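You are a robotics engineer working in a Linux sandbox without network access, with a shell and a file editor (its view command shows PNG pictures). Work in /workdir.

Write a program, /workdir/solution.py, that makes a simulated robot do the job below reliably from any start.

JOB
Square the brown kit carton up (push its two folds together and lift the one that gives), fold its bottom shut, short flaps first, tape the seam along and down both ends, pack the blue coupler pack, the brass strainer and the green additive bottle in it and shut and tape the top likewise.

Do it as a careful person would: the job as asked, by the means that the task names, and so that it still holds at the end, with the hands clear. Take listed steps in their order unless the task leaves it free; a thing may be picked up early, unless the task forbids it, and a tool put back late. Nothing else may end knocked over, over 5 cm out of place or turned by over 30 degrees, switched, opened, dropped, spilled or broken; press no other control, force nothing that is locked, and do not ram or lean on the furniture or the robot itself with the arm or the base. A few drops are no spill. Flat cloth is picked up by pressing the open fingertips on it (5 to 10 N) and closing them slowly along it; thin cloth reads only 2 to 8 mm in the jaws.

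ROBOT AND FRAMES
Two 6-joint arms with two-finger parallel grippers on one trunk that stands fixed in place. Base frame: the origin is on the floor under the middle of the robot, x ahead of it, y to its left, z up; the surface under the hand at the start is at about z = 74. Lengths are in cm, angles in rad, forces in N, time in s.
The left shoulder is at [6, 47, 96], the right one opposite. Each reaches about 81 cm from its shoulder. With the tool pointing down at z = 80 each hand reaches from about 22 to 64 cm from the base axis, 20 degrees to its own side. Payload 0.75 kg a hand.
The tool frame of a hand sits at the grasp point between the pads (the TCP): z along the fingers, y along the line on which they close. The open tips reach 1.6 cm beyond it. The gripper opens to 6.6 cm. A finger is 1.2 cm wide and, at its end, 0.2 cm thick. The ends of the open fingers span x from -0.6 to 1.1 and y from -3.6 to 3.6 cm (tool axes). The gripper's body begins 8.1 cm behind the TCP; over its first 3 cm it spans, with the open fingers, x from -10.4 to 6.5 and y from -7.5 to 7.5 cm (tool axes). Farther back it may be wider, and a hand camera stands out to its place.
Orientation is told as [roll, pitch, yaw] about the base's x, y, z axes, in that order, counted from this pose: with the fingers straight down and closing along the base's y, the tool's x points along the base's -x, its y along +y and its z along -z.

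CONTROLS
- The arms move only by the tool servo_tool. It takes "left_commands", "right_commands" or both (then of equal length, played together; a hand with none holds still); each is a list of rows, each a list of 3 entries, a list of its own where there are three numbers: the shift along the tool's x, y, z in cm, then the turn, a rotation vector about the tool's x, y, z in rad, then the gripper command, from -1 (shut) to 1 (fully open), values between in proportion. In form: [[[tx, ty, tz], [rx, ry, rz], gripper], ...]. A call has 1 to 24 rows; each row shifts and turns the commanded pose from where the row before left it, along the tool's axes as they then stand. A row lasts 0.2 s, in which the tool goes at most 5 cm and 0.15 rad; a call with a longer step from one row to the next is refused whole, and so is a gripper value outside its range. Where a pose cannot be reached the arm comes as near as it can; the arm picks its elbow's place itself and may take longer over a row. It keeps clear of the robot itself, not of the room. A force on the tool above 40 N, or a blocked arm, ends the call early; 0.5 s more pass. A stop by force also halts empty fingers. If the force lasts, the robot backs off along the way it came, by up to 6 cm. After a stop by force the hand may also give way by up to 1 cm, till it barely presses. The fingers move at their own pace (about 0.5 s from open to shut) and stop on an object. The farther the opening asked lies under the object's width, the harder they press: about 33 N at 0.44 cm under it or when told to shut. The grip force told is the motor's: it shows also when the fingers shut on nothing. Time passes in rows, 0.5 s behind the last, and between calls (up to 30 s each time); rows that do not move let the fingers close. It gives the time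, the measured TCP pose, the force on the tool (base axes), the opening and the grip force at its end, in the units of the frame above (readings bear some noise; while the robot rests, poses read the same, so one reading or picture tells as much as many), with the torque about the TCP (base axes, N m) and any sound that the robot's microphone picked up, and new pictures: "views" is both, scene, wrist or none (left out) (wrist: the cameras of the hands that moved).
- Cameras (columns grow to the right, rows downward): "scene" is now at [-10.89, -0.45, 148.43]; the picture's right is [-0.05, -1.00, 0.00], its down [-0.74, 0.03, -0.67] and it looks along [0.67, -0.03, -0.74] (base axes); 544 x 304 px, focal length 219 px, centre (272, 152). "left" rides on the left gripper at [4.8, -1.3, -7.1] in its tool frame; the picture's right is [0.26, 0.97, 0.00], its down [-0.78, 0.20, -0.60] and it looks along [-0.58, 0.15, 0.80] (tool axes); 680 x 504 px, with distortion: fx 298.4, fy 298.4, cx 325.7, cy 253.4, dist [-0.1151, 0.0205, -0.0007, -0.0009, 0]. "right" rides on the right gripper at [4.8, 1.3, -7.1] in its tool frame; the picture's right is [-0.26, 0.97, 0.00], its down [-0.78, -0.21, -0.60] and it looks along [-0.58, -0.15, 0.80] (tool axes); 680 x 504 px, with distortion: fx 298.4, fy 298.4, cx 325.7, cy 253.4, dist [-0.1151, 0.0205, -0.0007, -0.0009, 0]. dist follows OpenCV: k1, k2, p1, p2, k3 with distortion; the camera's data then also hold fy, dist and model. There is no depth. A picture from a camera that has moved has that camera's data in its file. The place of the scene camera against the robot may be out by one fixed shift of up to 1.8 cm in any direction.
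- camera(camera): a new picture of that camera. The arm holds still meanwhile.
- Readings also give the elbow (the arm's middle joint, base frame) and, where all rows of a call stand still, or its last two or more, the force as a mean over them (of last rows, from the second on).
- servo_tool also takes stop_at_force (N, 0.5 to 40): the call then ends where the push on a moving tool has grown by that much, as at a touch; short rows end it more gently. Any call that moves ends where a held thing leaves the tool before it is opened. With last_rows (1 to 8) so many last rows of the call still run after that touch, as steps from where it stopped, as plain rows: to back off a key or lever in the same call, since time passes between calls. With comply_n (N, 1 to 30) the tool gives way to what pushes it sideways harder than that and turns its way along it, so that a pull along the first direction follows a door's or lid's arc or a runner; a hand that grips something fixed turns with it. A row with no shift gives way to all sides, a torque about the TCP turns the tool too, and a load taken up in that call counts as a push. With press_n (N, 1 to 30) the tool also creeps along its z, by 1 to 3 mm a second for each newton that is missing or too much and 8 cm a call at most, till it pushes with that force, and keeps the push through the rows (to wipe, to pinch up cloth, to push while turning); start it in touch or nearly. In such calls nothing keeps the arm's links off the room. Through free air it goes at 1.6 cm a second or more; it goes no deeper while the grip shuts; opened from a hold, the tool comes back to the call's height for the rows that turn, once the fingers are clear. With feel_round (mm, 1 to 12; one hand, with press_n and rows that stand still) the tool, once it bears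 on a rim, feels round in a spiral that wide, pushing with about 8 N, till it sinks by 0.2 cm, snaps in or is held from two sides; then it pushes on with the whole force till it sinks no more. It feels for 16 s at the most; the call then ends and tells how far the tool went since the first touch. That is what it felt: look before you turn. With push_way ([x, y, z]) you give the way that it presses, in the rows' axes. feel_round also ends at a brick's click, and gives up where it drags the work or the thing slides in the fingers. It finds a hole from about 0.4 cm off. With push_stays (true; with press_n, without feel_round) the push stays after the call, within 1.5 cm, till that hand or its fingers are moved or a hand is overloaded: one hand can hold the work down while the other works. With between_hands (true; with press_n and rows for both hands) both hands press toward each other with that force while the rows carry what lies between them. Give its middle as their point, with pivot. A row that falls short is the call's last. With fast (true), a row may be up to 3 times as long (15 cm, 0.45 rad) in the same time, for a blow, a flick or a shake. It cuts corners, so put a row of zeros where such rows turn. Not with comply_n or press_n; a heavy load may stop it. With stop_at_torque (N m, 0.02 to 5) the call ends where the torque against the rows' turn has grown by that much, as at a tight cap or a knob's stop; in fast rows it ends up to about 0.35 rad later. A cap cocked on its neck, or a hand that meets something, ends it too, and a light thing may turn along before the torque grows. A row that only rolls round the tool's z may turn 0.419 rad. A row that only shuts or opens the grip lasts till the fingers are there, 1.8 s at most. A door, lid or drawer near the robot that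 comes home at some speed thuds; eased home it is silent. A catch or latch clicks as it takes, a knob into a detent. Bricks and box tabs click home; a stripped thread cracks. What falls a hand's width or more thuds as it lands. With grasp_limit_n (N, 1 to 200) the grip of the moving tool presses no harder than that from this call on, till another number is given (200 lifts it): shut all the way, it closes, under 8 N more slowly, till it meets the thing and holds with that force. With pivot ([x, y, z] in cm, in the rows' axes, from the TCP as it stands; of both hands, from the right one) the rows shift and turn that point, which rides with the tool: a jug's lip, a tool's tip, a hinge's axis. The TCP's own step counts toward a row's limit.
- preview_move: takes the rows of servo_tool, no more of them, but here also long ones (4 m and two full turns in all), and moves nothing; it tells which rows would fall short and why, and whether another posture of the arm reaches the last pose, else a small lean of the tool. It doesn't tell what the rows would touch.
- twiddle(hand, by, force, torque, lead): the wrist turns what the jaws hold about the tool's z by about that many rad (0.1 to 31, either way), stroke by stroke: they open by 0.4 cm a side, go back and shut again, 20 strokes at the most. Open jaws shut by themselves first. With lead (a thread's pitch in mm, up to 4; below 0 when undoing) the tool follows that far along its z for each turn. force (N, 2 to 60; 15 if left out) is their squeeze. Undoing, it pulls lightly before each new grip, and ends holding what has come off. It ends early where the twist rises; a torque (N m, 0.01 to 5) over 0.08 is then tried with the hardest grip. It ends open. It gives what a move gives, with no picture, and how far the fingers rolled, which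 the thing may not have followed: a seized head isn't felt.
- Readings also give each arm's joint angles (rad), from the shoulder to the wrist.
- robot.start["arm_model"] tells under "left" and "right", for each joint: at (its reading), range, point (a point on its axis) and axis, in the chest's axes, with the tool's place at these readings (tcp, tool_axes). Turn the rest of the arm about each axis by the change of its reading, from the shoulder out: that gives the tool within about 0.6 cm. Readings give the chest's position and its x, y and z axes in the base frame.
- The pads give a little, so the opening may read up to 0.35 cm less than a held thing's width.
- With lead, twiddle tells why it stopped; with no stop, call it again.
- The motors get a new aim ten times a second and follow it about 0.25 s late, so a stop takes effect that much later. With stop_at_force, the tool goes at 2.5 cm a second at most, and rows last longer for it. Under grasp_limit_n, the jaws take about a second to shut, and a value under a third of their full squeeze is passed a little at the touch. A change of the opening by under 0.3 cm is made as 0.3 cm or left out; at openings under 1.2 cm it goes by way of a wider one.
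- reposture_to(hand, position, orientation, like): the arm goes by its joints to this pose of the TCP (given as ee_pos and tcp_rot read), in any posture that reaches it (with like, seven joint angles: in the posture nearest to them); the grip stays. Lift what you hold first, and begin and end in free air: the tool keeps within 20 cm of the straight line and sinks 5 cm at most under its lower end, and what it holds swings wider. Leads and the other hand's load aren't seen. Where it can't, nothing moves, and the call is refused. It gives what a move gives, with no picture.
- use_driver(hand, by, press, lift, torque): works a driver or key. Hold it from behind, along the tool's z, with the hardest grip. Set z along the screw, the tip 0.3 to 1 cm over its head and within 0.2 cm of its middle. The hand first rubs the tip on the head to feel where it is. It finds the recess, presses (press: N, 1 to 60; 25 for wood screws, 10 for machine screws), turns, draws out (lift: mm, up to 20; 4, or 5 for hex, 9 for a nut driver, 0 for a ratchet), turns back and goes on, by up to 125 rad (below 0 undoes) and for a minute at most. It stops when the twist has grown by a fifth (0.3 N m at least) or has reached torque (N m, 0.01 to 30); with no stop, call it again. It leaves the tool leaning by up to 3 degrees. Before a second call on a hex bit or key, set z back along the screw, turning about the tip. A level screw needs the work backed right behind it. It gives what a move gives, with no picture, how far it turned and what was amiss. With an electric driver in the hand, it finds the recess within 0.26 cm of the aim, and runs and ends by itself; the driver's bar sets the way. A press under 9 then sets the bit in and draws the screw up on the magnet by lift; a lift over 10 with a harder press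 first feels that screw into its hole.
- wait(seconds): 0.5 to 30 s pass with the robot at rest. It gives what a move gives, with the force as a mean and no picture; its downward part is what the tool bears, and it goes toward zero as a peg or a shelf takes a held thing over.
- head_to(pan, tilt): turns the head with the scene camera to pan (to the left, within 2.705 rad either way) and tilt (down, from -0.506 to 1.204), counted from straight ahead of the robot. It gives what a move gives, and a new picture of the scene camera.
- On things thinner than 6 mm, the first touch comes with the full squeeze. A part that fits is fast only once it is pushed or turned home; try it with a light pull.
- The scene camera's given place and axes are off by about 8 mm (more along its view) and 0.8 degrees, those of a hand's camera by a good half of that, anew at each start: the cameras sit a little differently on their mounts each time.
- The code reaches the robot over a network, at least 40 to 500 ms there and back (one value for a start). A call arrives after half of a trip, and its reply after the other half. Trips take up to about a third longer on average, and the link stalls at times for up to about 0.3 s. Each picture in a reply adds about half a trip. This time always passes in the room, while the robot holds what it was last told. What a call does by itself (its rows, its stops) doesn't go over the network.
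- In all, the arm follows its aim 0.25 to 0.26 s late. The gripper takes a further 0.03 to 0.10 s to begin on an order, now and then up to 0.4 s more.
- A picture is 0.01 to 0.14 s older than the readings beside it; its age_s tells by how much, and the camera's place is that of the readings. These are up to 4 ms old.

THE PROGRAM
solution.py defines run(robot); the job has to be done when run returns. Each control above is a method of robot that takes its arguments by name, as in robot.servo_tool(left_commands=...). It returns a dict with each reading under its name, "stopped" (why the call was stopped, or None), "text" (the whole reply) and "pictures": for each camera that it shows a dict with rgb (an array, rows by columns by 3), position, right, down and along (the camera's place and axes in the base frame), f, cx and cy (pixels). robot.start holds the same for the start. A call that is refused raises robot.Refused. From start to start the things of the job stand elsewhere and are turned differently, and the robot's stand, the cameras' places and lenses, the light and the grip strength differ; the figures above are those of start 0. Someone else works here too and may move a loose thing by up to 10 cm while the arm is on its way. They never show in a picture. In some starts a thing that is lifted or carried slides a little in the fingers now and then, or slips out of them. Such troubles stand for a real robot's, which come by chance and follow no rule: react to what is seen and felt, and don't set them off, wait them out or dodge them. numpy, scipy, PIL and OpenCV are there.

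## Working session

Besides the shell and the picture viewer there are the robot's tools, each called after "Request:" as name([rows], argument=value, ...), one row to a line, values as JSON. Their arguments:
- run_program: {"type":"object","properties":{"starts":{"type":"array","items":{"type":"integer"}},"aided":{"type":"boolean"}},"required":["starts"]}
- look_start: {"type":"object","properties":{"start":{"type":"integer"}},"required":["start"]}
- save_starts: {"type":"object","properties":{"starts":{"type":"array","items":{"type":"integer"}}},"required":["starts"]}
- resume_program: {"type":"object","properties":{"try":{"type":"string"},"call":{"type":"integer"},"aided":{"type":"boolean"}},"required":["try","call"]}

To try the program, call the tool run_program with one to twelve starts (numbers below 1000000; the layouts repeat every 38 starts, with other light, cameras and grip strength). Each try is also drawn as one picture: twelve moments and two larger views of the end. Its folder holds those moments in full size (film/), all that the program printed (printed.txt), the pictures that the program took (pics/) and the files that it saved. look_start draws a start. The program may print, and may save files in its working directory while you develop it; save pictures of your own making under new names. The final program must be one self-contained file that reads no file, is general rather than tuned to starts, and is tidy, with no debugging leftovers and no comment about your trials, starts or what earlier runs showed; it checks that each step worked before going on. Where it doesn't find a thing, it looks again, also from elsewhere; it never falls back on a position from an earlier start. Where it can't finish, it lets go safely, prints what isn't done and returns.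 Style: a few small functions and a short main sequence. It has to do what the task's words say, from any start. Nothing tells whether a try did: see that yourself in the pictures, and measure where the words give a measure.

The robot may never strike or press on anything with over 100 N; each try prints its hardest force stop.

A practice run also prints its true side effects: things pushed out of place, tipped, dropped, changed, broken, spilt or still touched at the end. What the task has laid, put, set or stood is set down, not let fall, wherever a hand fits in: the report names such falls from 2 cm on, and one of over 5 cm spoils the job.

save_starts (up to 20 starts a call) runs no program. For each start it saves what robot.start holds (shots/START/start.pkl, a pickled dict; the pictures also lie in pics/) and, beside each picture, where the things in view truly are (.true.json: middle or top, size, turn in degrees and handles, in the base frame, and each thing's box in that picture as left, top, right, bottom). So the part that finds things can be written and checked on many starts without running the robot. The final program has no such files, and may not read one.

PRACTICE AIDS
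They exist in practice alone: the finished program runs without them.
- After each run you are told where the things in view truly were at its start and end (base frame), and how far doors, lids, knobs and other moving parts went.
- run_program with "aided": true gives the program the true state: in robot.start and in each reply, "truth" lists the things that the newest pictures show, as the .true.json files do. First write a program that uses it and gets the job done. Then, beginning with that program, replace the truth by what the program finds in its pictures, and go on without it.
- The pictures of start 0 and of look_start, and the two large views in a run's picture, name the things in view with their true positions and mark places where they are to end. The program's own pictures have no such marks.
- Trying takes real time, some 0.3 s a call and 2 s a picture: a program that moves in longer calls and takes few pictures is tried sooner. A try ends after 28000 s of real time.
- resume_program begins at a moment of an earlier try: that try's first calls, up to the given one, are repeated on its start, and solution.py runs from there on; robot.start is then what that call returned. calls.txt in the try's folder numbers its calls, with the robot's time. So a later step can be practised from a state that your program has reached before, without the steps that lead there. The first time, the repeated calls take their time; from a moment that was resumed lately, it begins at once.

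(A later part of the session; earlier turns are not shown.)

Request:
run_program(starts=[268,269,270,271,272,273,274,275,276,277,278,279])

```text
start 268: the program ran to its end; ended at 812 s after 377 calls; force stops 0; side effects: none; picture: runs/089_start268/film.png
truly, at the start (base frame, cm): brown kit carton middle [44.3, -7.4, 74.2], turned -65.0 degrees; blue coupler pack middle [35.1, 26.2, 75.7], turned -92.0 degrees; brown kit carton inside top [39.8, -9.5, 81.8], turned -65.0 degrees; brass strainer middle [43.2, 18.4, 75.2], turned 28.0 degrees; green additive bottle middle [54.5, 10.9, 77.9], turned 151.0 degrees; brown kit carton left bottom flap middle [34.7, -7.9, 74.8], turned to 0.0 degrees (shut 90.0, open 0.0); brown kit carton front bottom flap middle [35.8, -11.3, 74.2], turned to 0.0 degrees (shut 90.0, open 0.0); brown kit carton left wall middle [42.8, -4.2, 74.8], turned to 2.0 degrees (shut 90.0, open 0.0); brown kit carton back bottom flap middle [42.0, -24.9, 75.1], turned to 0.0 degrees (shut 90.0, open 0.0); brown kit carton back wall middle [50.5, -21.0, 75.1], turned to 178.0 degrees (shut 90.0, open 0.0); brown kit carton left top flap middle [51.0, -0.5, 74.8], turned to 0.0 degrees (shut 90.0, open 0.0); brown kit carton front top flap middle [52.8, -3.5, 74.2], turned to 0.0 degrees (shut 90.0, open 0.0); brown kit carton back top flap middle [59.1, -17.1, 75.1], turned to 0.0 degrees (shut 90.0, open 0.0); red tape gun middle [46.4, -43.8, 76.9], turned 5.0 degrees
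truly, at the end (base frame, cm): brown kit carton middle [35.3, -12.2, 79.7], turned 152.0 degrees; blue coupler pack middle [42.4, -8.6, 76.4], turned -116.0 degrees; brown kit carton inside top [38.9, -5.4, 74.8], turned 152.0 degrees; brass strainer middle [34.1, -6.7, 75.8], turned -26.0 degrees; green additive bottle middle [38.7, -2.8, 78.3], turned -118.0 degrees; red tape gun middle [47.6, -43.6, 76.9], turned 5.0 degrees; brown kit carton front top flap middle [37.1, -8.8, 85.3], turned to 90.3 degrees (shut 90.0, open 0.0); brown kit carton left top flap middle [45.0, -8.9, 84.5], turned to 96.5 degrees (shut 90.0, open 0.0); brown kit carton left wall middle [48.5, -10.5, 79.7], turned to 87.4 degrees (shut 90.0, open 0.0)
truly, parts that move: brown kit carton left bottom flap turns from 90 (shut) to 0 (open) degrees: 0 at the start, 0 to 155 on the way, 89.7 at the end; brown kit carton front bottom flap turns from 90 (shut) to 0 (open) degrees: 0 at the start, 0 to 90.4 on the way, 90 at the end; brown kit carton left wall turns from 90 (shut) to 0 (open) degrees: 2 at the start, 2 to 135 on the way, 87.4 at the end; brown kit carton back bottom flap turns from 90 (shut) to 0 (open) degrees: 0 at the start, 0 to 90.4 on the way, 90 at the end; brown kit carton back wall turns from 90 (shut) to 0 (open) degrees: 178 at the start, 45 to 178 on the way, 92.6 at the end; brown kit carton left top flap turns from 90 (shut) to 0 (open) degrees: 0 at the start, 0 to 160.1 on the way, 96.5 at the end; brown kit carton front top flap turns from 90 (shut) to 0 (open) degrees: 0 at the start, -100.1 to 90.5 on the way, 90.3 at the end; brown kit carton back top flap turns from 90 (shut) to 0 (open) degrees: 0 at the start, -94.3 to 90.3 on the way, 90.3 at the end
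The carton is packed and taped.

start 269: the program ran to its end; ended at 854 s after 377 calls; force stops 0; side effects: none; picture: runs/089_start269/film.png
truly, at the start (base frame, cm): brown kit carton middle [46.1, -12.1, 74.2], turned -84.0 degrees; blue coupler pack middle [63.1, 7.6, 75.7], turned 50.0 degrees; brown kit carton inside top [41.1, -12.6, 81.8], turned -84.0 degrees; brass strainer middle [46.7, 13.8, 75.2], turned -69.0 degrees; green additive bottle middle [30.9, 22.1, 77.9], turned 95.0 degrees; brown kit carton left bottom flap middle [36.8, -9.5, 74.8], turned to 0.0 degrees (shut 90.0, open 0.0); brown kit carton front bottom flap middle [36.7, -13.0, 74.2], turned to 0.0 degrees (shut 90.0, open 0.0); brown kit carton left wall middle [45.7, -8.6, 74.8], turned to 2.0 degrees (shut 90.0, open 0.0); brown kit carton back bottom flap middle [38.3, -28.0, 75.1], turned to 0.0 degrees (shut 90.0, open 0.0); brown kit carton back wall middle [47.6, -27.0, 75.1], turned to 178.0 degrees (shut 90.0, open 0.0); brown kit carton left top flap middle [54.7, -7.7, 74.8], turned to 0.0 degrees (shut 90.0, open 0.0); brown kit carton front top flap middle [55.4, -11.1, 74.2], turned to 0.0 degrees (shut 90.0, open 0.0); brown kit carton back top flap middle [57.0, -26.0, 75.1], turned to 0.0 degrees (shut 90.0, open 0.0)
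truly, at the end (base frame, cm): brown kit carton middle [34.1, -11.9, 79.7], turned 152.0 degrees; blue coupler pack middle [40.9, -7.8, 76.4], turned 63.0 degrees; brown kit carton inside top [37.7, -5.1, 74.8], turned 152.0 degrees; brass strainer middle [32.9, -6.0, 75.8], turned -26.0 degrees; green additive bottle middle [37.8, -0.7, 78.2], turned -112.0 degrees; red tape gun middle [47.6, -54.0, 76.9], turned 6.0 degrees; brown kit carton front top flap middle [35.9, -8.5, 85.3], turned to 90.3 degrees (shut 90.0, open 0.0); brown kit carton left top flap middle [43.8, -8.5, 84.7], turned to 93.3 degrees (shut 90.0, open 0.0); brown kit carton left wall middle [47.3, -10.2, 79.7], turned to 87.5 degrees (shut 90.0, open 0.0)
truly, parts that move: brown kit carton left bottom flap turns from 90 (shut) to 0 (open) degrees: 0 at the start, 0 to 159.8 on the way, 89.7 at the end; brown kit carton front bottom flap turns from 90 (shut) to 0 (open) degrees: 0 at the start, 0 to 90.5 on the way, 90 at the end; brown kit carton left wall turns from 90 (shut) to 0 (open) degrees: 2 at the start, 2 to 135 on the way, 87.5 at the end; brown kit carton back bottom flap turns from 90 (shut) to 0 (open) degrees: 0 at the start, 0 to 90.3 on the way, 90 at the end; brown kit carton back wall turns from 90 (shut) to 0 (open) degrees: 178 at the start, 45 to 178 on the way, 92.5 at the end; brown kit carton left top flap turns from 90 (shut) to 0 (open) degrees: 0 at the start, 0 to 157.1 on the way, 93.3 at the end; brown kit carton front top flap turns from 90 (shut) to 0 (open) degrees: 0 at the start, -99.9 to 90.4 on the way, 90.3 at the end; brown kit carton back top flap turns from 90 (shut) to 0 (open) degrees: 0 at the start, -98.2 to 90.4 on the way, 90.4 at the end
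The carton is packed and taped.

start 270: the program ran to its end; ended at 875 s after 448 calls; force stops 0; side effects: none; picture: runs/089_start270/film.png
truly, at the start (base frame, cm): brown kit carton middle [43.5, -0.7, 74.2], turned -81.0 degrees; blue coupler pack middle [39.6, 25.5, 75.7], turned -65.0 degrees; brown kit carton inside top [38.6, -1.5, 81.8], turned -81.0 degrees; brass strainer middle [52.9, 34.2, 75.2], turned 45.0 degrees; green additive bottle middle [52.1, 19.0, 77.9], turned 180.0 degrees; brown kit carton left bottom flap middle [34.0, 1.4, 74.8], turned to 0.0 degrees (shut 90.0, open 0.0); brown kit carton front bottom flap middle [34.2, -2.2, 74.2], turned to 0.0 degrees (shut 90.0, open 0.0); brown kit carton back bottom flap middle [36.5, -17.0, 75.1], turned to 0.0 degrees (shut 90.0, open 0.0); brown kit carton left wall middle [42.9, 2.8, 74.8], turned to 2.0 degrees (shut 90.0, open 0.0); brown kit carton back wall middle [45.8, -15.5, 75.1], turned to 178.0 degrees (shut 90.0, open 0.0); brown kit carton left top flap middle [51.8, 4.2, 74.8], turned to 0.0 degrees (shut 90.0, open 0.0); brown kit carton front top flap middle [52.7, 0.8, 74.2], turned to 0.0 degrees (shut 90.0, open 0.0); brown kit carton back top flap middle [55.1, -14.0, 75.1], turned to 0.0 degrees (shut 90.0, open 0.0)
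truly, at the end (base frame, cm): brown kit carton middle [33.6, -25.4, 79.7], turned 166.0 degrees; blue coupler pack middle [39.3, -20.0, 76.4], turned -101.0 degrees; brown kit carton inside top [35.4, -17.9, 74.8], turned 166.0 degrees; green additive bottle middle [38.2, 1.5, 77.9], turned 69.0 degrees; brown kit carton front top flap middle [32.9, -28.3, 87.6], turned to -53.1 degrees (shut 90.0, open 0.0); brown kit carton left top flap middle [46.0, -20.5, 88.7], turned to -0.0 degrees (shut 90.0, open 0.0); red tape gun middle [52.0, -43.2, 76.9], turned 7.0 degrees; brown kit carton left wall middle [46.0, -20.5, 79.7], turned to 87.5 degrees (shut 90.0, open 0.0); brown kit carton right top flap middle [24.2, -15.2, 88.7], turned to 0.0 degrees (shut 90.0, open 0.0); brown kit carton front bottom flap middle [34.5, -21.7, 74.2], turned to 90.3 degrees (shut 90.0, open 0.0); brown kit carton left bottom flap middle [42.2, -19.7, 74.6], turned to 90.0 degrees (shut 90.0, open 0.0); brown kit carton back top flap middle [37.3, -7.6, 87.9], turned to -47.5 degrees (shut 90.0, open 0.0); brown kit carton right wall middle [24.3, -15.2, 79.7], turned to 87.5 degrees (shut 90.0, open 0.0); brown kit carton back wall middle [36.6, -10.3, 79.7], turned to 92.5 degrees (shut 90.0, open 0.0); brown kit carton back bottom flap middle [35.7, -14.0, 74.2], turned to 90.3 degrees (shut 90.0, open 0.0)
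truly, parts that move: brown kit carton left bottom flap turns from 90 (shut) to 0 (open) degrees: 0 at the start, 0 to 159.5 on the way, 90 at the end; brown kit carton front bottom flap turns from 90 (shut) to 0 (open) degrees: 0 at the start, 0 to 90.4 on the way, 90.3 at the end; brown kit carton back bottom flap turns from 90 (shut) to 0 (open) degrees: 0 at the start, 0 to 90.5 on the way, 90.3 at the end; brown kit carton left wall turns from 90 (shut) to 0 (open) degrees: 2 at the start, 2 to 135 on the way, 87.5 at the end; brown kit carton back wall turns from 90 (shut) to 0 (open) degrees: 178 at the start, 45 to 178 on the way, 92.5 at the end; brown kit carton left top flap turns from 90 (shut) to 0 (open) degrees: 0 at the start, 0 to 0 on the way, -0 at the end; brown kit carton front top flap turns from 90 (shut) to 0 (open) degrees: 0 at the start, -103.5 to 2.5 on the way, -53.1 at the end; brown kit carton back top flap turns from 90 (shut) to 0 (open) degrees: 0 at the start, -93.4 to 1.5 on the way, -47.5 at the end
Trouble: the tape does not cover the seam and both ends.
Trouble: the left hand cannot reach [ 32.8 -16.7  98.8].
Trouble: the left hand cannot reach [ 32.8 -16.7  98.8].
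Trouble: the left hand cannot reach [ 32.8 -16.7  98.8].
Trouble: the left hand cannot reach [ 32.8 -16.8  98.8].
Trouble: the left hand cannot reach [ 32.8 -16.7  98.8].
Trouble: the left hand cannot reach [ 32.8 -16.7  98.8].
Not done: packing the three things, shutting and taping its top.

start 271: the program ran to its end; ended at 847 s after 392 calls; force stops 0; side effects: none; picture: runs/089_start271/film.png
truly, at the start (base frame, cm): brown kit carton middle [38.7, -14.3, 74.2], turned -88.0 degrees; blue coupler pack middle [65.0, 23.1, 75.7], turned 32.0 degrees; brown kit carton inside top [33.7, -14.5, 81.8], turned -88.0 degrees; brass strainer middle [44.3, 17.5, 75.2], turned 62.0 degrees; green additive bottle middle [41.5, 8.2, 77.9], turned -43.0 degrees; brown kit carton left wall middle [38.6, -10.8, 74.8], turned to 2.0 degrees (shut 90.0, open 0.0); brown kit carton left bottom flap middle [29.6, -11.1, 74.8], turned to 0.0 degrees (shut 90.0, open 0.0); brown kit carton front bottom flap middle [29.3, -14.7, 74.2], turned to 0.0 degrees (shut 90.0, open 0.0); brown kit carton left top flap middle [47.5, -10.5, 74.8], turned to 0.0 degrees (shut 90.0, open 0.0); brown kit carton back bottom flap middle [29.9, -29.6, 75.1], turned to 0.0 degrees (shut 90.0, open 0.0); brown kit carton back wall middle [39.2, -29.3, 75.1], turned to 178.0 degrees (shut 90.0, open 0.0); brown kit carton front top flap middle [48.1, -14.0, 74.2], turned to 0.0 degrees (shut 90.0, open 0.0); brown kit carton back top flap middle [48.6, -28.9, 75.1], turned to 0.0 degrees (shut 90.0, open 0.0)
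truly, at the end (base frame, cm): brown kit carton middle [34.5, -12.2, 79.7], turned 152.0 degrees; blue coupler pack middle [41.8, -7.7, 76.4], turned 64.0 degrees; brown kit carton inside top [38.0, -5.4, 74.8], turned 152.0 degrees; brass strainer middle [33.3, -6.6, 75.8], turned -25.0 degrees; green additive bottle middle [38.1, -2.1, 78.3], turned 62.0 degrees; red tape gun middle [47.3, -54.0, 76.9], turned 7.0 degrees; brown kit carton front top flap middle [36.2, -8.8, 85.3], turned to 90.2 degrees (shut 90.0, open 0.0); brown kit carton left top flap middle [44.2, -8.8, 84.9], turned to 90.9 degrees (shut 90.0, open 0.0); brown kit carton left wall middle [47.7, -10.4, 79.7], turned to 87.5 degrees (shut 90.0, open 0.0)
truly, parts that move: brown kit carton left wall turns from 90 (shut) to 0 (open) degrees: 2 at the start, 2 to 135 on the way, 87.5 at the end; brown kit carton left bottom flap turns from 90 (shut) to 0 (open) degrees: 0 at the start, 0 to 162.6 on the way, 89.7 at the end; brown kit carton front bottom flap turns from 90 (shut) to 0 (open) degrees: 0 at the start, 0 to 90.3 on the way, 90 at the end; brown kit carton left top flap turns from 90 (shut) to 0 (open) degrees: 0 at the start, 0 to 160.7 on the way, 90.9 at the end; brown kit carton back bottom flap turns from 90 (shut) to 0 (open) degrees: 0 at the start, 0 to 90.3 on the way, 90 at the end; brown kit carton back wall turns from 90 (shut) to 0 (open) degrees: 178 at the start, 45 to 178 on the way, 92.5 at the end; brown kit carton front top flap turns from 90 (shut) to 0 (open) degrees: 0 at the start, -97.4 to 90.3 on the way, 90.2 at the end; brown kit carton back top flap turns from 90 (shut) to 0 (open) degrees: 0 at the start, -96.1 to 90.4 on the way, 90.3 at the end
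The carton is packed and taped.

start 272: the program ran to its end; ended at 767 s after 367 calls; force stops 0; side effects: none; picture: runs/089_start272/film.png
truly, at the start (base frame, cm): brown kit carton middle [38.2, -3.6, 74.2], turned -62.0 degrees; blue coupler pack middle [51.7, 23.6, 75.7], turned -122.0 degrees; brown kit carton inside top [33.8, -6.0, 81.8], turned -62.0 degrees; brass strainer middle [57.0, 2.0, 75.2], turned -99.0 degrees; green additive bottle middle [63.3, 12.5, 77.9], turned 47.0 degrees; brown kit carton front bottom flap middle [29.9, -8.1, 74.2], turned to 0.0 degrees (shut 90.0, open 0.0); brown kit carton left bottom flap middle [28.6, -4.8, 74.8], turned to 0.0 degrees (shut 90.0, open 0.0); brown kit carton back bottom flap middle [37.1, -21.3, 75.1], turned to 0.0 degrees (shut 90.0, open 0.0); brown kit carton left wall middle [36.5, -0.5, 74.8], turned to 2.0 degrees (shut 90.0, open 0.0); brown kit carton back wall middle [45.3, -16.8, 75.1], turned to 178.0 degrees (shut 90.0, open 0.0); brown kit carton front top flap middle [46.5, 0.8, 74.2], turned to 0.0 degrees (shut 90.0, open 0.0); brown kit carton left top flap middle [44.5, 3.7, 74.8], turned to 0.0 degrees (shut 90.0, open 0.0); brown kit carton back top flap middle [53.6, -12.4, 75.1], turned to 0.0 degrees (shut 90.0, open 0.0)
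truly, at the end (base frame, cm): brown kit carton middle [35.0, -12.3, 79.7], turned 153.0 degrees; blue coupler pack middle [42.1, -8.6, 76.4], turned -117.0 degrees; brown kit carton inside top [38.5, -5.5, 74.8], turned 153.0 degrees; brass strainer middle [34.1, -6.7, 75.8], turned 155.0 degrees; green additive bottle middle [38.5, -2.4, 78.3], turned 63.0 degrees; red tape gun middle [46.8, -53.9, 76.9], turned 5.0 degrees; brown kit carton front top flap middle [36.7, -8.9, 85.3], turned to 90.4 degrees (shut 90.0, open 0.0); brown kit carton left top flap middle [44.8, -8.8, 84.7], turned to 93.5 degrees (shut 90.0, open 0.0); brown kit carton left wall middle [48.2, -10.5, 79.7], turned to 88.4 degrees (shut 90.0, open 0.0)
truly, parts that move: brown kit carton front bottom flap turns from 90 (shut) to 0 (open) degrees: 0 at the start, 0 to 90.3 on the way, 90 at the end; brown kit carton left bottom flap turns from 90 (shut) to 0 (open) degrees: 0 at the start, 0 to 159.4 on the way, 89.7 at the end; brown kit carton back bottom flap turns from 90 (shut) to 0 (open) degrees: 0 at the start, 0 to 90.3 on the way, 90 at the end; brown kit carton left wall turns from 90 (shut) to 0 (open) degrees: 2 at the start, 2 to 135 on the way, 88.4 at the end; brown kit carton back wall turns from 90 (shut) to 0 (open) degrees: 178 at the start, 45 to 178 on the way, 91.6 at the end; brown kit carton front top flap turns from 90 (shut) to 0 (open) degrees: 0 at the start, -102.1 to 90.5 on the way, 90.4 at the end; brown kit carton left top flap turns from 90 (shut) to 0 (open) degrees: 0 at the start, 0 to 160.4 on the way, 93.5 at the end; brown kit carton back top flap turns from 90 (shut) to 0 (open) degrees: 0 at the start, -92.7 to 90.4 on the way, 90.3 at the end
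The carton is packed and taped.

start 273: the program ran to its end; ended at 947 s after 405 calls; force stops 0; side effects: none; picture: runs/089_start273/film.png
truly, at the start (base frame, cm): brown kit carton middle [41.9, -26.9, 74.2], turned -103.0 degrees; blue coupler pack middle [43.7, 16.7, 75.7], turned 71.0 degrees; brown kit carton inside top [37.1, -25.8, 81.8], turned -103.0 degrees; brass strainer middle [44.4, 6.1, 75.2], turned 60.0 degrees; green additive bottle middle [51.5, -3.3, 77.9], turned -9.0 degrees; brown kit carton back wall middle [38.6, -41.6, 75.1], turned to 178.0 degrees (shut 90.0, open 0.0); brown kit carton left wall middle [42.7, -23.5, 74.8], turned to 2.0 degrees (shut 90.0, open 0.0); brown kit carton front bottom flap middle [32.8, -24.8, 74.2], turned to 0.0 degrees (shut 90.0, open 0.0); brown kit carton back bottom flap middle [29.4, -39.5, 75.1], turned to 0.0 degrees (shut 90.0, open 0.0); brown kit carton left bottom flap middle [33.9, -21.5, 74.8], turned to 0.0 degrees (shut 90.0, open 0.0); brown kit carton front top flap middle [51.1, -29.0, 74.2], turned to 0.0 degrees (shut 90.0, open 0.0); brown kit carton left top flap middle [51.5, -25.5, 74.8], turned to 0.0 degrees (shut 90.0, open 0.0); brown kit carton back top flap middle [47.7, -43.6, 75.1], turned to 0.0 degrees (shut 90.0, open 0.0); leaflet middle [72.9, -30.0, 87.3], turned -90.0 degrees; red tape gun middle [36.4, -63.8, 76.9], turned 5.0 degrees
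truly, at the end (base frame, cm): brown kit carton middle [35.0, -12.0, 79.7], turned 154.0 degrees; blue coupler pack middle [41.8, -7.6, 76.4], turned 66.0 degrees; brown kit carton inside top [38.3, -5.1, 74.8], turned 154.0 degrees; brass strainer middle [33.2, -6.1, 75.8], turned -24.0 degrees; green additive bottle middle [38.0, -1.4, 78.3], turned -112.0 degrees; red tape gun middle [37.3, -64.1, 76.9], turned 7.0 degrees; brown kit carton front top flap middle [36.6, -8.5, 85.3], turned to 90.4 degrees (shut 90.0, open 0.0); brown kit carton left top flap middle [44.6, -8.3, 84.6], turned to 94.8 degrees (shut 90.0, open 0.0); leaflet middle [72.9, -30.0, 87.3], turned -90.0 degrees; brown kit carton left wall middle [48.1, -9.8, 79.7], turned to 87.5 degrees (shut 90.0, open 0.0)
truly, parts that move: brown kit carton back wall turns from 90 (shut) to 0 (open) degrees: 178 at the start, 45 to 178 on the way, 92.5 at the end; brown kit carton left wall turns from 90 (shut) to 0 (open) degrees: 2 at the start, 2 to 135 on the way, 87.5 at the end; brown kit carton front bottom flap turns from 90 (shut) to 0 (open) degrees: 0 at the start, 0 to 90.4 on the way, 90 at the end; brown kit carton back bottom flap turns from 90 (shut) to 0 (open) degrees: 0 at the start, 0 to 90.4 on the way, 90 at the end; brown kit carton left bottom flap turns from 90 (shut) to 0 (open) degrees: 0 at the start, 0 to 162.8 on the way, 89.7 at the end; brown kit carton front top flap turns from 90 (shut) to 0 (open) degrees: 0 at the start, -97.9 to 90.4 on the way, 90.4 at the end; brown kit carton left top flap turns from 90 (shut) to 0 (open) degrees: 0 at the start, -0.6 to 160.8 on the way, 94.8 at the end; brown kit carton back top flap turns from 90 (shut) to 0 (open) degrees: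 0 at the start, -97.4 to 90.4 on the way, 90.3 at the end
Trouble: the fold does not give.
The carton is packed and taped.

start 274: the program ran to its end; ended at 1023 s after 394 calls; force stops 0; side effects: none; picture: runs/089_start274/film.png
truly, at the start (base frame, cm): brown kit carton middle [36.3, -10.7, 74.2], turned -57.0 degrees; blue coupler pack middle [41.8, 11.8, 75.7], turned -65.0 degrees; brown kit carton inside top [32.1, -13.4, 81.8], turned -57.0 degrees; brass strainer middle [31.4, 10.9, 75.2], turned 66.0 degrees; green additive bottle middle [57.5, -1.2, 77.9], turned 2.0 degrees; brown kit carton left wall middle [34.4, -7.8, 74.8], turned to 2.0 degrees (shut 90.0, open 0.0); brown kit carton left top flap middle [41.9, -2.9, 74.8], turned to 0.0 degrees (shut 90.0, open 0.0); brown kit carton back bottom flap middle [36.6, -28.4, 75.1], turned to 0.0 degrees (shut 90.0, open 0.0); brown kit carton left bottom flap middle [26.8, -12.7, 74.8], turned to 0.0 degrees (shut 90.0, open 0.0); brown kit carton back wall middle [44.5, -23.3, 75.1], turned to 178.0 degrees (shut 90.0, open 0.0); brown kit carton front top flap middle [44.1, -5.6, 74.2], turned to 0.0 degrees (shut 90.0, open 0.0); brown kit carton front bottom flap middle [28.4, -15.9, 74.2], turned to 0.0 degrees (shut 90.0, open 0.0); brown kit carton back top flap middle [52.3, -18.2, 75.1], turned to 0.0 degrees (shut 90.0, open 0.0); red tape gun middle [41.4, -48.8, 76.9], turned 5.0 degrees
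truly, at the end (base frame, cm): brown kit carton middle [35.4, -12.1, 79.7], turned 154.0 degrees; blue coupler pack middle [42.4, -8.6, 76.4], turned -115.0 degrees; brown kit carton inside top [38.7, -5.1, 74.8], turned 154.0 degrees; brass strainer middle [34.6, -6.9, 75.8], turned -26.0 degrees; green additive bottle middle [37.8, -1.7, 78.5], turned -26.0 degrees; red tape gun middle [41.5, -49.3, 76.9], turned 6.0 degrees; brown kit carton front top flap middle [37.1, -8.6, 85.3], turned to 90.7 degrees (shut 90.0, open 0.0); brown kit carton left top flap middle [45.3, -8.3, 83.9], turned to 104.9 degrees (shut 90.0, open 0.0); brown kit carton left wall middle [48.7, -9.9, 79.7], turned to 88.8 degrees (shut 90.0, open 0.0)
truly, parts that move: brown kit carton left wall turns from 90 (shut) to 0 (open) degrees: 2 at the start, 2 to 135 on the way, 88.8 at the end; brown kit carton left top flap turns from 90 (shut) to 0 (open) degrees: 0 at the start, 0 to 172 on the way, 104.9 at the end; brown kit carton back bottom flap turns from 90 (shut) to 0 (open) degrees: 0 at the start, 0 to 90.5 on the way, 90 at the end; brown kit carton left bottom flap turns from 90 (shut) to 0 (open) degrees: 0 at the start, 0 to 157.7 on the way, 89.7 at the end; brown kit carton back wall turns from 90 (shut) to 0 (open) degrees: 178 at the start, 45 to 178 on the way, 91.2 at the end; brown kit carton front top flap turns from 90 (shut) to 0 (open) degrees: 0 at the start, -97.8 to 91 on the way, 90.7 at the end; brown kit carton front bottom flap turns from 90 (shut) to 0 (open) degrees: 0 at the start, 0 to 90.6 on the way, 90 at the end; brown kit carton back top flap turns from 90 (shut) to 0 (open) degrees: 0 at the start, -93.2 to 90.7 on the way, 90.5 at the end
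Trouble: the short flaps do not fold in.
The carton is packed and taped.

start 275: the program ran to its end; ended at 763 s after 367 calls; force stops 0; side effects: none; picture: runs/089_start275/film.png
truly, at the start (base frame, cm): brown kit carton middle [38.5, -9.7, 74.2], turned -72.0 degrees; blue coupler pack middle [43.6, 9.9, 75.7], turned 85.0 degrees; brown kit carton inside top [33.7, -11.2, 81.8], turned -72.0 degrees; brass strainer middle [29.8, 9.4, 75.2], turned -158.0 degrees; green additive bottle middle [47.5, 20.5, 77.9], turned 177.0 degrees; brown kit carton back bottom flap middle [34.1, -26.8, 75.1], turned to 0.0 degrees (shut 90.0, open 0.0); brown kit carton back wall middle [43.1, -24.0, 75.1], turned to 178.0 degrees (shut 90.0, open 0.0); brown kit carton front bottom flap middle [29.5, -12.6, 74.2], turned to 0.0 degrees (shut 90.0, open 0.0); brown kit carton left bottom flap middle [28.8, -9.1, 74.8], turned to 0.0 degrees (shut 90.0, open 0.0); brown kit carton left wall middle [37.4, -6.4, 74.8], turned to 2.0 degrees (shut 90.0, open 0.0); brown kit carton back top flap middle [52.0, -21.1, 75.1], turned to 0.0 degrees (shut 90.0, open 0.0); brown kit carton front top flap middle [47.4, -6.8, 74.2], turned to 0.0 degrees (shut 90.0, open 0.0); brown kit carton left top flap middle [46.0, -3.6, 74.8], turned to 0.0 degrees (shut 90.0, open 0.0); red tape gun middle [41.4, -53.8, 76.9], turned 5.0 degrees; leaflet middle [74.5, -31.4, 87.3], turned -108.0 degrees
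truly, at the end (base frame, cm): brown kit carton middle [34.7, -12.2, 79.7], turned 153.0 degrees; blue coupler pack middle [41.7, -8.3, 76.4], turned 64.0 degrees; brown kit carton inside top [38.3, -5.4, 74.8], turned 153.0 degrees; brass strainer middle [33.2, -6.2, 75.8], turned 153.0 degrees; green additive bottle middle [37.9, -2.9, 78.2], turned -113.0 degrees; red tape gun middle [43.0, -53.7, 76.9], turned 7.0 degrees; brown kit carton front top flap middle [36.5, -8.8, 85.3], turned to 90.3 degrees (shut 90.0, open 0.0); brown kit carton left top flap middle [44.5, -8.8, 84.7], turned to 93.9 degrees (shut 90.0, open 0.0); brown kit carton left wall middle [47.9, -10.4, 79.7], turned to 87.4 degrees (shut 90.0, open 0.0); leaflet middle [74.5, -31.4, 87.3], turned -108.0 degrees
truly, parts that move: brown kit carton back bottom flap turns from 90 (shut) to 0 (open) degrees: 0 at the start, 0 to 90.4 on the way, 90 at the end; brown kit carton back wall turns from 90 (shut) to 0 (open) degrees: 178 at the start, 45 to 178 on the way, 92.6 at the end; brown kit carton front bottom flap turns from 90 (shut) to 0 (open) degrees: 0 at the start, 0 to 90.4 on the way, 90 at the end; brown kit carton left bottom flap turns from 90 (shut) to 0 (open) degrees: 0 at the start, 0 to 157.5 on the way, 89.7 at the end; brown kit carton left wall turns from 90 (shut) to 0 (open) degrees: 2 at the start, 2 to 135 on the way, 87.4 at the end; brown kit carton back top flap turns from 90 (shut) to 0 (open) degrees: 0 at the start, -97.1 to 90.3 on the way, 90.3 at the end; brown kit carton front top flap turns from 90 (shut) to 0 (open) degrees: 0 at the start, -102.4 to 90.4 on the way, 90.3 at the end; brown kit carton left top flap turns from 90 (shut) to 0 (open) degrees: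 0 at the start, 0 to 161.1 on the way, 93.9 at the end
The carton is packed and taped.

start 276: the program ran to its end; ended at 816 s after 396 calls; force stops 0; side effects: none; picture: runs/089_start276/film.png
truly, at the start (base frame, cm): brown kit carton middle [33.5, -4.5, 74.2], turned -59.0 degrees; blue coupler pack middle [47.4, 25.7, 75.7], turned -142.0 degrees; brown kit carton inside top [29.3, -7.1, 81.8], turned -59.0 degrees; brass strainer middle [32.2, 23.9, 75.2], turned -14.0 degrees; green additive bottle middle [36.7, 15.9, 77.9], turned 124.0 degrees; brown kit carton back wall middle [41.4, -17.3, 75.1], turned to 178.0 degrees (shut 90.0, open 0.0); brown kit carton back bottom flap middle [33.4, -22.2, 75.1], turned to 0.0 degrees (shut 90.0, open 0.0); brown kit carton front bottom flap middle [25.5, -9.4, 74.2], turned to 0.0 degrees (shut 90.0, open 0.0); brown kit carton left wall middle [31.7, -1.5, 74.8], turned to 2.0 degrees (shut 90.0, open 0.0); brown kit carton left bottom flap middle [24.0, -6.2, 74.8], turned to 0.0 degrees (shut 90.0, open 0.0); brown kit carton back top flap middle [49.4, -12.4, 75.1], turned to 0.0 degrees (shut 90.0, open 0.0); brown kit carton front top flap middle [41.6, 0.4, 74.2], turned to 0.0 degrees (shut 90.0, open 0.0); brown kit carton left top flap middle [39.4, 3.2, 74.8], turned to 0.0 degrees (shut 90.0, open 0.0); red tape gun middle [41.4, -43.8, 76.9], turned 5.0 degrees; leaflet middle [73.6, -15.3, 87.3], turned -99.0 degrees
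truly, at the end (base frame, cm): brown kit carton middle [35.0, -12.4, 79.7], turned 153.0 degrees; blue coupler pack middle [41.5, -8.6, 76.4], turned -113.0 degrees; brown kit carton inside top [38.4, -5.5, 74.8], turned 153.0 degrees; brass strainer middle [33.1, -5.8, 75.8], turned -25.0 degrees; green additive bottle middle [38.2, -1.6, 78.3], turned 64.0 degrees; red tape gun middle [42.1, -43.7, 76.9], turned 6.0 degrees; brown kit carton front top flap middle [36.7, -9.0, 85.3], turned to 90.4 degrees (shut 90.0, open 0.0); brown kit carton left top flap middle [44.7, -8.8, 84.4], turned to 97.1 degrees (shut 90.0, open 0.0); brown kit carton left wall middle [48.1, -10.4, 79.7], turned to 87.5 degrees (shut 90.0, open 0.0)
truly, parts that move: brown kit carton back wall turns from 90 (shut) to 0 (open) degrees: 178 at the start, 45 to 178 on the way, 92.5 at the end; brown kit carton back bottom flap turns from 90 (shut) to 0 (open) degrees: 0 at the start, 0 to 90.4 on the way, 90 at the end; brown kit carton front bottom flap turns from 90 (shut) to 0 (open) degrees: 0 at the start, 0 to 90.3 on the way, 90 at the end; brown kit carton left wall turns from 90 (shut) to 0 (open) degrees: 2 at the start, 2 to 135 on the way, 87.5 at the end; brown kit carton left bottom flap turns from 90 (shut) to 0 (open) degrees: 0 at the start, 0 to 158.3 on the way, 89.7 at the end; brown kit carton back top flap turns from 90 (shut) to 0 (open) degrees: 0 at the start, -95.4 to 90.4 on the way, 90.3 at the end; brown kit carton front top flap turns from 90 (shut) to 0 (open) degrees: 0 at the start, -101.4 to 90.5 on the way, 90.4 at the end; brown kit carton left top flap turns from 90 (shut) to 0 (open) degrees: 0 at the start, 0 to 160.2 on the way, 97.1 at the end
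Trouble: the brass strainer slipped out of the hand.
The carton is packed and taped.

start 277: the program ran to its end; ended at 951 s after 396 calls; force stops 0; side effects: none; picture: runs/089_start277/film.png
truly, at the start (base frame, cm): brown kit carton middle [42.3, -8.9, 74.2], turned -89.0 degrees; blue coupler pack middle [39.0, 12.6, 75.7], turned 75.0 degrees; brown kit carton inside top [37.4, -9.0, 81.8], turned -89.0 degrees; brass strainer middle [34.1, 25.1, 75.2], turned 104.0 degrees; green additive bottle middle [54.7, 11.5, 77.9], turned 18.0 degrees; brown kit carton left bottom flap middle [33.3, -5.5, 74.8], turned to 0.0 degrees (shut 90.0, open 0.0); brown kit carton left wall middle [42.3, -5.4, 74.8], turned to 2.0 degrees (shut 90.0, open 0.0); brown kit carton front bottom flap middle [33.0, -9.1, 74.2], turned to 0.0 degrees (shut 90.0, open 0.0); brown kit carton back bottom flap middle [33.2, -24.0, 75.1], turned to 0.0 degrees (shut 90.0, open 0.0); brown kit carton back wall middle [42.5, -23.9, 75.1], turned to 178.0 degrees (shut 90.0, open 0.0); brown kit carton left top flap middle [51.3, -5.3, 74.8], turned to 0.0 degrees (shut 90.0, open 0.0); brown kit carton front top flap middle [51.7, -8.8, 74.2], turned to 0.0 degrees (shut 90.0, open 0.0); brown kit carton back top flap middle [51.9, -23.8, 75.1], turned to 0.0 degrees (shut 90.0, open 0.0); red tape gun middle [46.4, -43.8, 76.9], turned 5.0 degrees
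truly, at the end (base frame, cm): brown kit carton middle [35.1, -12.4, 79.7], turned 152.0 degrees; blue coupler pack middle [42.4, -8.0, 76.4], turned 63.0 degrees; brown kit carton inside top [38.7, -5.7, 74.8], turned 152.0 degrees; brass strainer middle [33.8, -6.7, 75.8], turned 155.0 degrees; green additive bottle middle [38.4, -2.5, 78.2], turned 62.0 degrees; red tape gun middle [47.6, -44.1, 76.9], turned 7.0 degrees; brown kit carton front top flap middle [36.9, -9.1, 85.3], turned to 90.3 degrees (shut 90.0, open 0.0); brown kit carton left top flap middle [44.8, -9.1, 84.7], turned to 93.2 degrees (shut 90.0, open 0.0); brown kit carton left wall middle [48.3, -10.7, 79.7], turned to 87.4 degrees (shut 90.0, open 0.0)
truly, parts that move: brown kit carton left bottom flap turns from 90 (shut) to 0 (open) degrees: 0 at the start, 0 to 152.5 on the way, 89.7 at the end; brown kit carton left wall turns from 90 (shut) to 0 (open) degrees: 2 at the start, 2 to 135 on the way, 87.4 at the end; brown kit carton front bottom flap turns from 90 (shut) to 0 (open) degrees: 0 at the start, 0 to 90.4 on the way, 90 at the end; brown kit carton back bottom flap turns from 90 (shut) to 0 (open) degrees: 0 at the start, 0 to 90.3 on the way, 90 at the end; brown kit carton back wall turns from 90 (shut) to 0 (open) degrees: 178 at the start, 45 to 178 on the way, 92.6 at the end; brown kit carton left top flap turns from 90 (shut) to 0 (open) degrees: 0 at the start, 0 to 157.7 on the way, 93.2 at the end; brown kit carton front top flap turns from 90 (shut) to 0 (open) degrees: 0 at the start, -97.6 to 90.4 on the way, 90.3 at the end; brown kit carton back top flap turns from 90 (shut) to 0 (open) degrees: 0 at the start, -94.1 to 90.3 on the way, 90.3 at the end
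Trouble: an arm was stopped on its way.
The carton is packed and taped.

start 278: the program ran to its end; ended at 1028 s after 433 calls; force stops 0; side effects: none; picture: runs/089_start278/film.png
truly, at the start (base frame, cm): blue coupler pack middle [53.9, 2.1, 75.7], turned 137.0 degrees; brown kit carton inside top [37.3, -19.6, 81.8], turned -107.0 degrees; brass strainer middle [43.9, -1.2, 75.2], turned 12.0 degrees; green additive bottle middle [36.3, 5.1, 77.9], turned -37.0 degrees; brown kit carton back bottom flap middle [28.7, -32.7, 75.1], turned to 0.0 degrees (shut 90.0, open 0.0); brown kit carton back wall middle [37.7, -35.4, 75.1], turned to 178.0 degrees (shut 90.0, open 0.0); brown kit carton back top flap middle [46.7, -38.1, 75.1], turned to 0.0 degrees (shut 90.0, open 0.0); brown kit carton front bottom flap middle [33.0, -18.4, 74.2], turned to 0.0 degrees (shut 90.0, open 0.0); brown kit carton left bottom flap middle [34.4, -15.1, 74.8], turned to 0.0 degrees (shut 90.0, open 0.0); brown kit carton left wall middle [43.0, -17.7, 74.8], turned to 2.0 degrees (shut 90.0, open 0.0); brown kit carton front top flap middle [51.0, -23.8, 74.2], turned to 0.0 degrees (shut 90.0, open 0.0); brown kit carton left top flap middle [51.7, -20.3, 74.8], turned to 0.0 degrees (shut 90.0, open 0.0); red tape gun middle [46.4, -58.8, 76.9], turned 5.0 degrees; leaflet middle [72.1, -26.0, 87.3], turned -89.0 degrees
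truly, at the end (base frame, cm): brown kit carton middle [34.7, -12.9, 79.7], turned 153.0 degrees; blue coupler pack middle [42.5, -8.6, 76.4], turned 61.0 degrees; brown kit carton inside top [38.2, -6.0, 74.8], turned 153.0 degrees; brass strainer middle [33.6, -7.0, 75.8], turned -27.0 degrees; green additive bottle middle [38.2, -2.9, 78.3], turned 62.0 degrees; red tape gun middle [47.2, -59.2, 76.9], turned 7.0 degrees; brown kit carton front top flap middle [36.4, -9.5, 85.3], turned to 90.2 degrees (shut 90.0, open 0.0); brown kit carton left top flap middle [44.4, -9.4, 84.8], turned to 91.2 degrees (shut 90.0, open 0.0); brown kit carton left wall middle [47.8, -11.0, 79.7], turned to 87.4 degrees (shut 90.0, open 0.0); leaflet middle [72.1, -26.0, 87.3], turned -89.0 degrees
truly, parts that move: brown kit carton back bottom flap turns from 90 (shut) to 0 (open) degrees: 0 at the start, 0 to 90.4 on the way, 90 at the end; brown kit carton back wall turns from 90 (shut) to 0 (open) degrees: 178 at the start, 45 to 178 on the way, 92.6 at the end; brown kit carton back top flap turns from 90 (shut) to 0 (open) degrees: 0 at the start, -95.5 to 90.4 on the way, 90.4 at the end; brown kit carton front bottom flap turns from 90 (shut) to 0 (open) degrees: 0 at the start, 0 to 90.4 on the way, 90 at the end; brown kit carton left bottom flap turns from 90 (shut) to 0 (open) degrees: 0 at the start, 0 to 157.8 on the way, 89.7 at the end; brown kit carton left wall turns from 90 (shut) to 0 (open) degrees: 2 at the start, 2 to 135 on the way, 87.4 at the end; brown kit carton front top flap turns from 90 (shut) to 0 (open) degrees: 0 at the start, -98 to 90.3 on the way, 90.2 at the end; brown kit carton left top flap turns from 90 (shut) to 0 (open) degrees: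 0 at the start, -1.6 to 152.3 on the way, 91.2 at the end
Trouble: the blue coupler pack slipped out of the hand.
Trouble: the hand meets something on its way down.
The carton is packed and taped.

start 279: the program ran to its end; ended at 895 s after 424 calls; force stops 0; side effects: none; picture: runs/089_start279/film.png
truly, at the start (base frame, cm): brown kit carton middle [45.0, -17.5, 74.2], turned -90.0 degrees; blue coupler pack middle [51.5, 1.6, 75.7], turned -94.0 degrees; brown kit carton inside top [40.0, -17.5, 81.8], turned -90.0 degrees; brass strainer middle [36.9, 3.1, 75.2], turned -90.0 degrees; green additive bottle middle [61.1, 6.7, 77.9], turned -62.0 degrees; brown kit carton back bottom flap middle [35.6, -32.5, 75.1], turned to 0.0 degrees (shut 90.0, open 0.0); brown kit carton back wall middle [45.0, -32.5, 75.1], turned to 178.0 degrees (shut 90.0, open 0.0); brown kit carton front bottom flap middle [35.6, -17.5, 74.2], turned to 0.0 degrees (shut 90.0, open 0.0); brown kit carton left bottom flap middle [36.0, -14.0, 74.8], turned to 0.0 degrees (shut 90.0, open 0.0); brown kit carton left wall middle [45.0, -14.0, 74.8], turned to 2.0 degrees (shut 90.0, open 0.0); brown kit carton back top flap middle [54.4, -32.5, 75.1], turned to 0.0 degrees (shut 90.0, open 0.0); brown kit carton front top flap middle [54.4, -17.5, 74.2], turned to 0.0 degrees (shut 90.0, open 0.0); brown kit carton left top flap middle [54.0, -14.0, 74.8], turned to 0.0 degrees (shut 90.0, open 0.0); red tape gun middle [46.4, -58.8, 76.9], turned 5.0 degrees
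truly, at the end (base frame, cm): brown kit carton middle [33.3, -14.3, 79.7], turned 153.0 degrees; blue coupler pack middle [40.3, -10.5, 76.4], turned -117.0 degrees; brown kit carton inside top [36.8, -7.4, 74.8], turned 153.0 degrees; brass strainer middle [32.1, -8.6, 75.8], turned 154.0 degrees; green additive bottle middle [36.6, -4.6, 78.3], turned -119.0 degrees; red tape gun middle [46.7, -59.5, 76.9], turned 6.0 degrees; brown kit carton front top flap middle [35.0, -10.9, 85.3], turned to 90.2 degrees (shut 90.0, open 0.0); brown kit carton left top flap middle [43.1, -10.7, 84.7], turned to 93.0 degrees (shut 90.0, open 0.0); brown kit carton left wall middle [46.6, -12.3, 79.7], turned to 88.3 degrees (shut 90.0, open 0.0); brown kit carton back top flap middle [38.1, -3.8, 85.3], turned to 90.3 degrees (shut 90.0, open 0.0)
truly, parts that move: brown kit carton back bottom flap turns from 90 (shut) to 0 (open) degrees: 0 at the start, 0 to 90.3 on the way, 90 at the end; brown kit carton back wall turns from 90 (shut) to 0 (open) degrees: 178 at the start, 45 to 178 on the way, 91.7 at the end; brown kit carton front bottom flap turns from 90 (shut) to 0 (open) degrees: 0 at the start, 0 to 90.4 on the way, 90 at the end; brown kit carton left bottom flap turns from 90 (shut) to 0 (open) degrees: 0 at the start, 0 to 156.6 on the way, 89.7 at the end; brown kit carton left wall turns from 90 (shut) to 0 (open) degrees: 2 at the start, 2 to 135 on the way, 88.3 at the end; brown kit carton back top flap turns from 90 (shut) to 0 (open) degrees: 0 at the start, -95.9 to 90.4 on the way, 90.3 at the end; brown kit carton front top flap turns from 90 (shut) to 0 (open) degrees: 0 at the start, -100 to 90.4 on the way, 90.2 at the end; brown kit carton left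 top flap turns from 90 (shut) to 0 (open) degrees: 0 at the start, 0 to 157.3 on the way, 93 at the end
Trouble: the tape does not stick to the seam.
The carton is packed and taped.
```

```bash
cd /workdir; ls runs/089_start270/pics/*.png | sed 's/.*\///;s/.png//' | tr '\n' ' '; python dev/ends.py 'runs/089*'; python tmp/v1.py 'runs/089*'
```

```text
000_left 000_right 000_scene 004_scene 005_left 005_right 007_left 007_right 008_left 008_right 010_left 010_right 011_left 011_right 013_scene 016_scene 017_scene 018_left 019_left 040_scene 041_left 042_left 060_scene 061_left 062_left 081_scene 083_scene 084_scene 093_scene 094_scene 096_scene 121_scene 123_scene 138_scene 141_scene 143_scene 182_scene 190_scene 192_right 199_scene 202_scene 248_scene 250_scene 251_scene 252_right 261_scene 263_scene 265_scene 266_scene 267_right 270_scene 277_scene 279_right 285_scene 288_scene 329_scene 331_scene 332_scene 333_right 337_scene 351_scene 355_scene 359_scene 362_scene 363_scene 365_left 366_left 367_left 381_scene 382_scene 384_left 385_left 386_left 400_scene 401_scene 403_left 405_left 406_left 423_scene 424_scene 432_scene 434_scene 435_scene 443_scene 445_scene 446_scene 454_scene 456_scene 457_scene 465_scene 467_scene 468_scene 476_scene 478_scene 479_scene 28
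30
```

View /workdir/runs/089_start270/film.png

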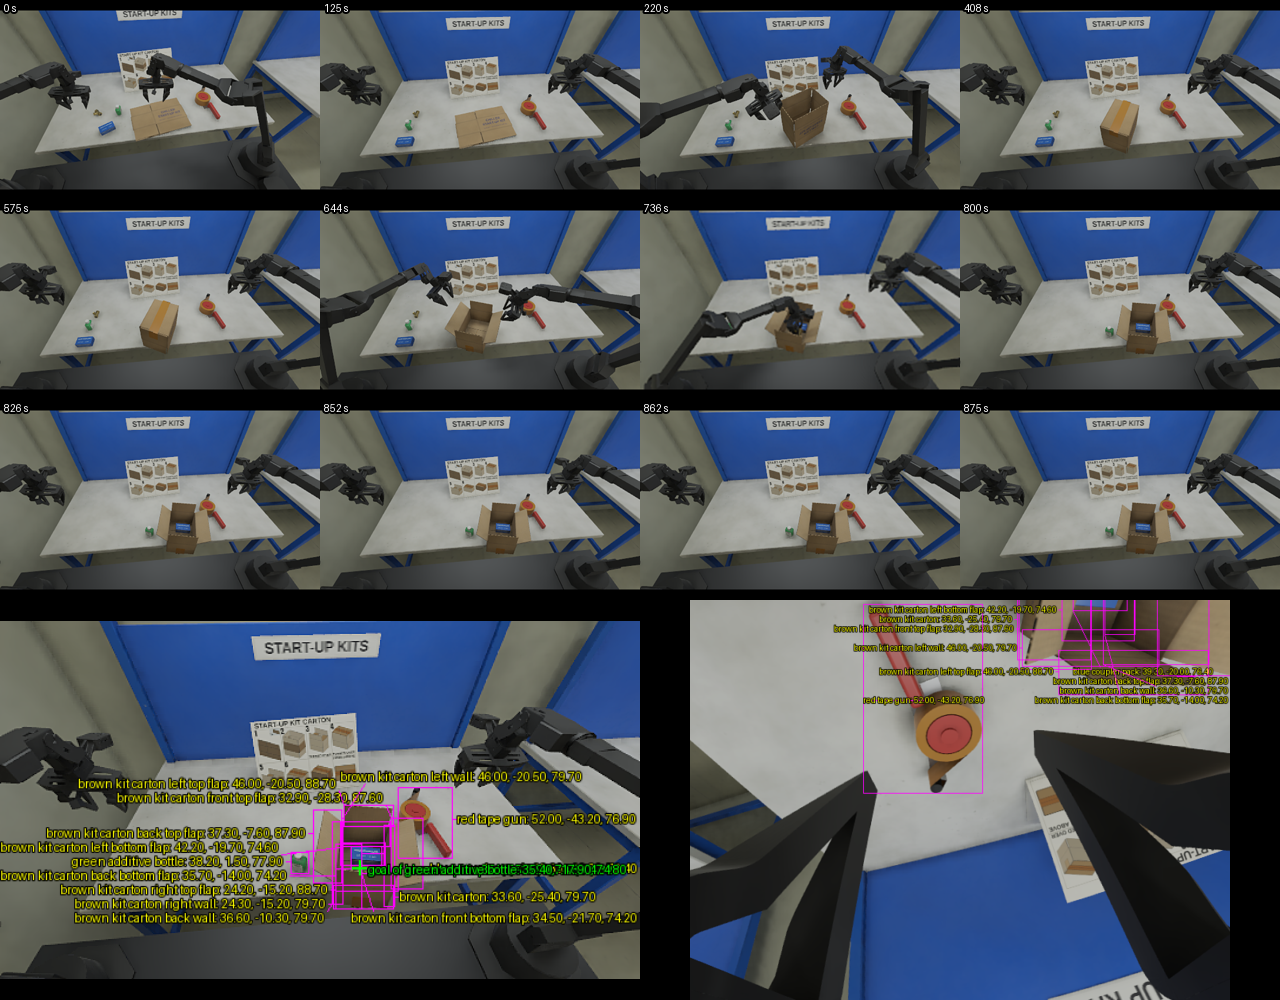

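```bash
cd /workdir && python - <<'E'
import cv2,numpy as np
d='runs/089_start270/pics/'
t=[]
for n in ('381_scene','400_scene','401_scene','403_left','405_left','406_left','423_scene','424_scene','434_scene'):
    a=cv2.imread(d+n+'.png')
    if 'scene' in n: a=a[60:290,110:420]
    a=cv2.resize(a,(420,312)); cv2.putText(a,n,(4,18),0,.6,(0,0,255),2); t.append(a)
cv2.imwrite('tmp/c.png',np.vstack([np.hstack(t[i:i+3]) for i in (0,3,6)]))
E
sed -n 365,400p runs/089_start270/calls.txt; ls runs/089_start270/film
```

```text
365 755.6 s servo_tool
366 758.0 s servo_tool
367 765.1 s servo_tool
368 767.7 s servo_tool
369 770.0 s servo_tool
370 771.2 s servo_tool
371 772.3 s servo_tool
372 774.1 s servo_tool
373 776.8 s servo_tool
374 781.9 s servo_tool
375 783.6 s servo_tool
376 785.2 s servo_tool
377 786.9 s servo_tool
378 787.9 s servo_tool
379 788.9 s servo_tool
380 789.9 s servo_tool
381 791.6 s servo_tool
382 793.2 s servo_tool
383 795.9 s servo_tool
384 800.0 s servo_tool
385 800.1 s camera
386 800.6 s camera
387 801.6 s reposture_to
388 802.4 s reposture_to
389 804.0 s servo_tool
390 805.7 s servo_tool
391 807.1 s servo_tool
392 808.9 s servo_tool
393 810.0 s servo_tool
394 810.1 s camera
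395 813.4 s servo_tool
396 813.5 s camera
397 814.0 s camera
398 815.0 s reposture_to
399 815.8 s reposture_to
400 817.3 s servo_tool
00_0s.png
01_125s.png
02_220s.png
03_408s.png
04_575s.png
05_644s.png
06_736s.png
07_800s.png
08_826s.png
09_852s.png
10_862s.png
11_875s.png
```

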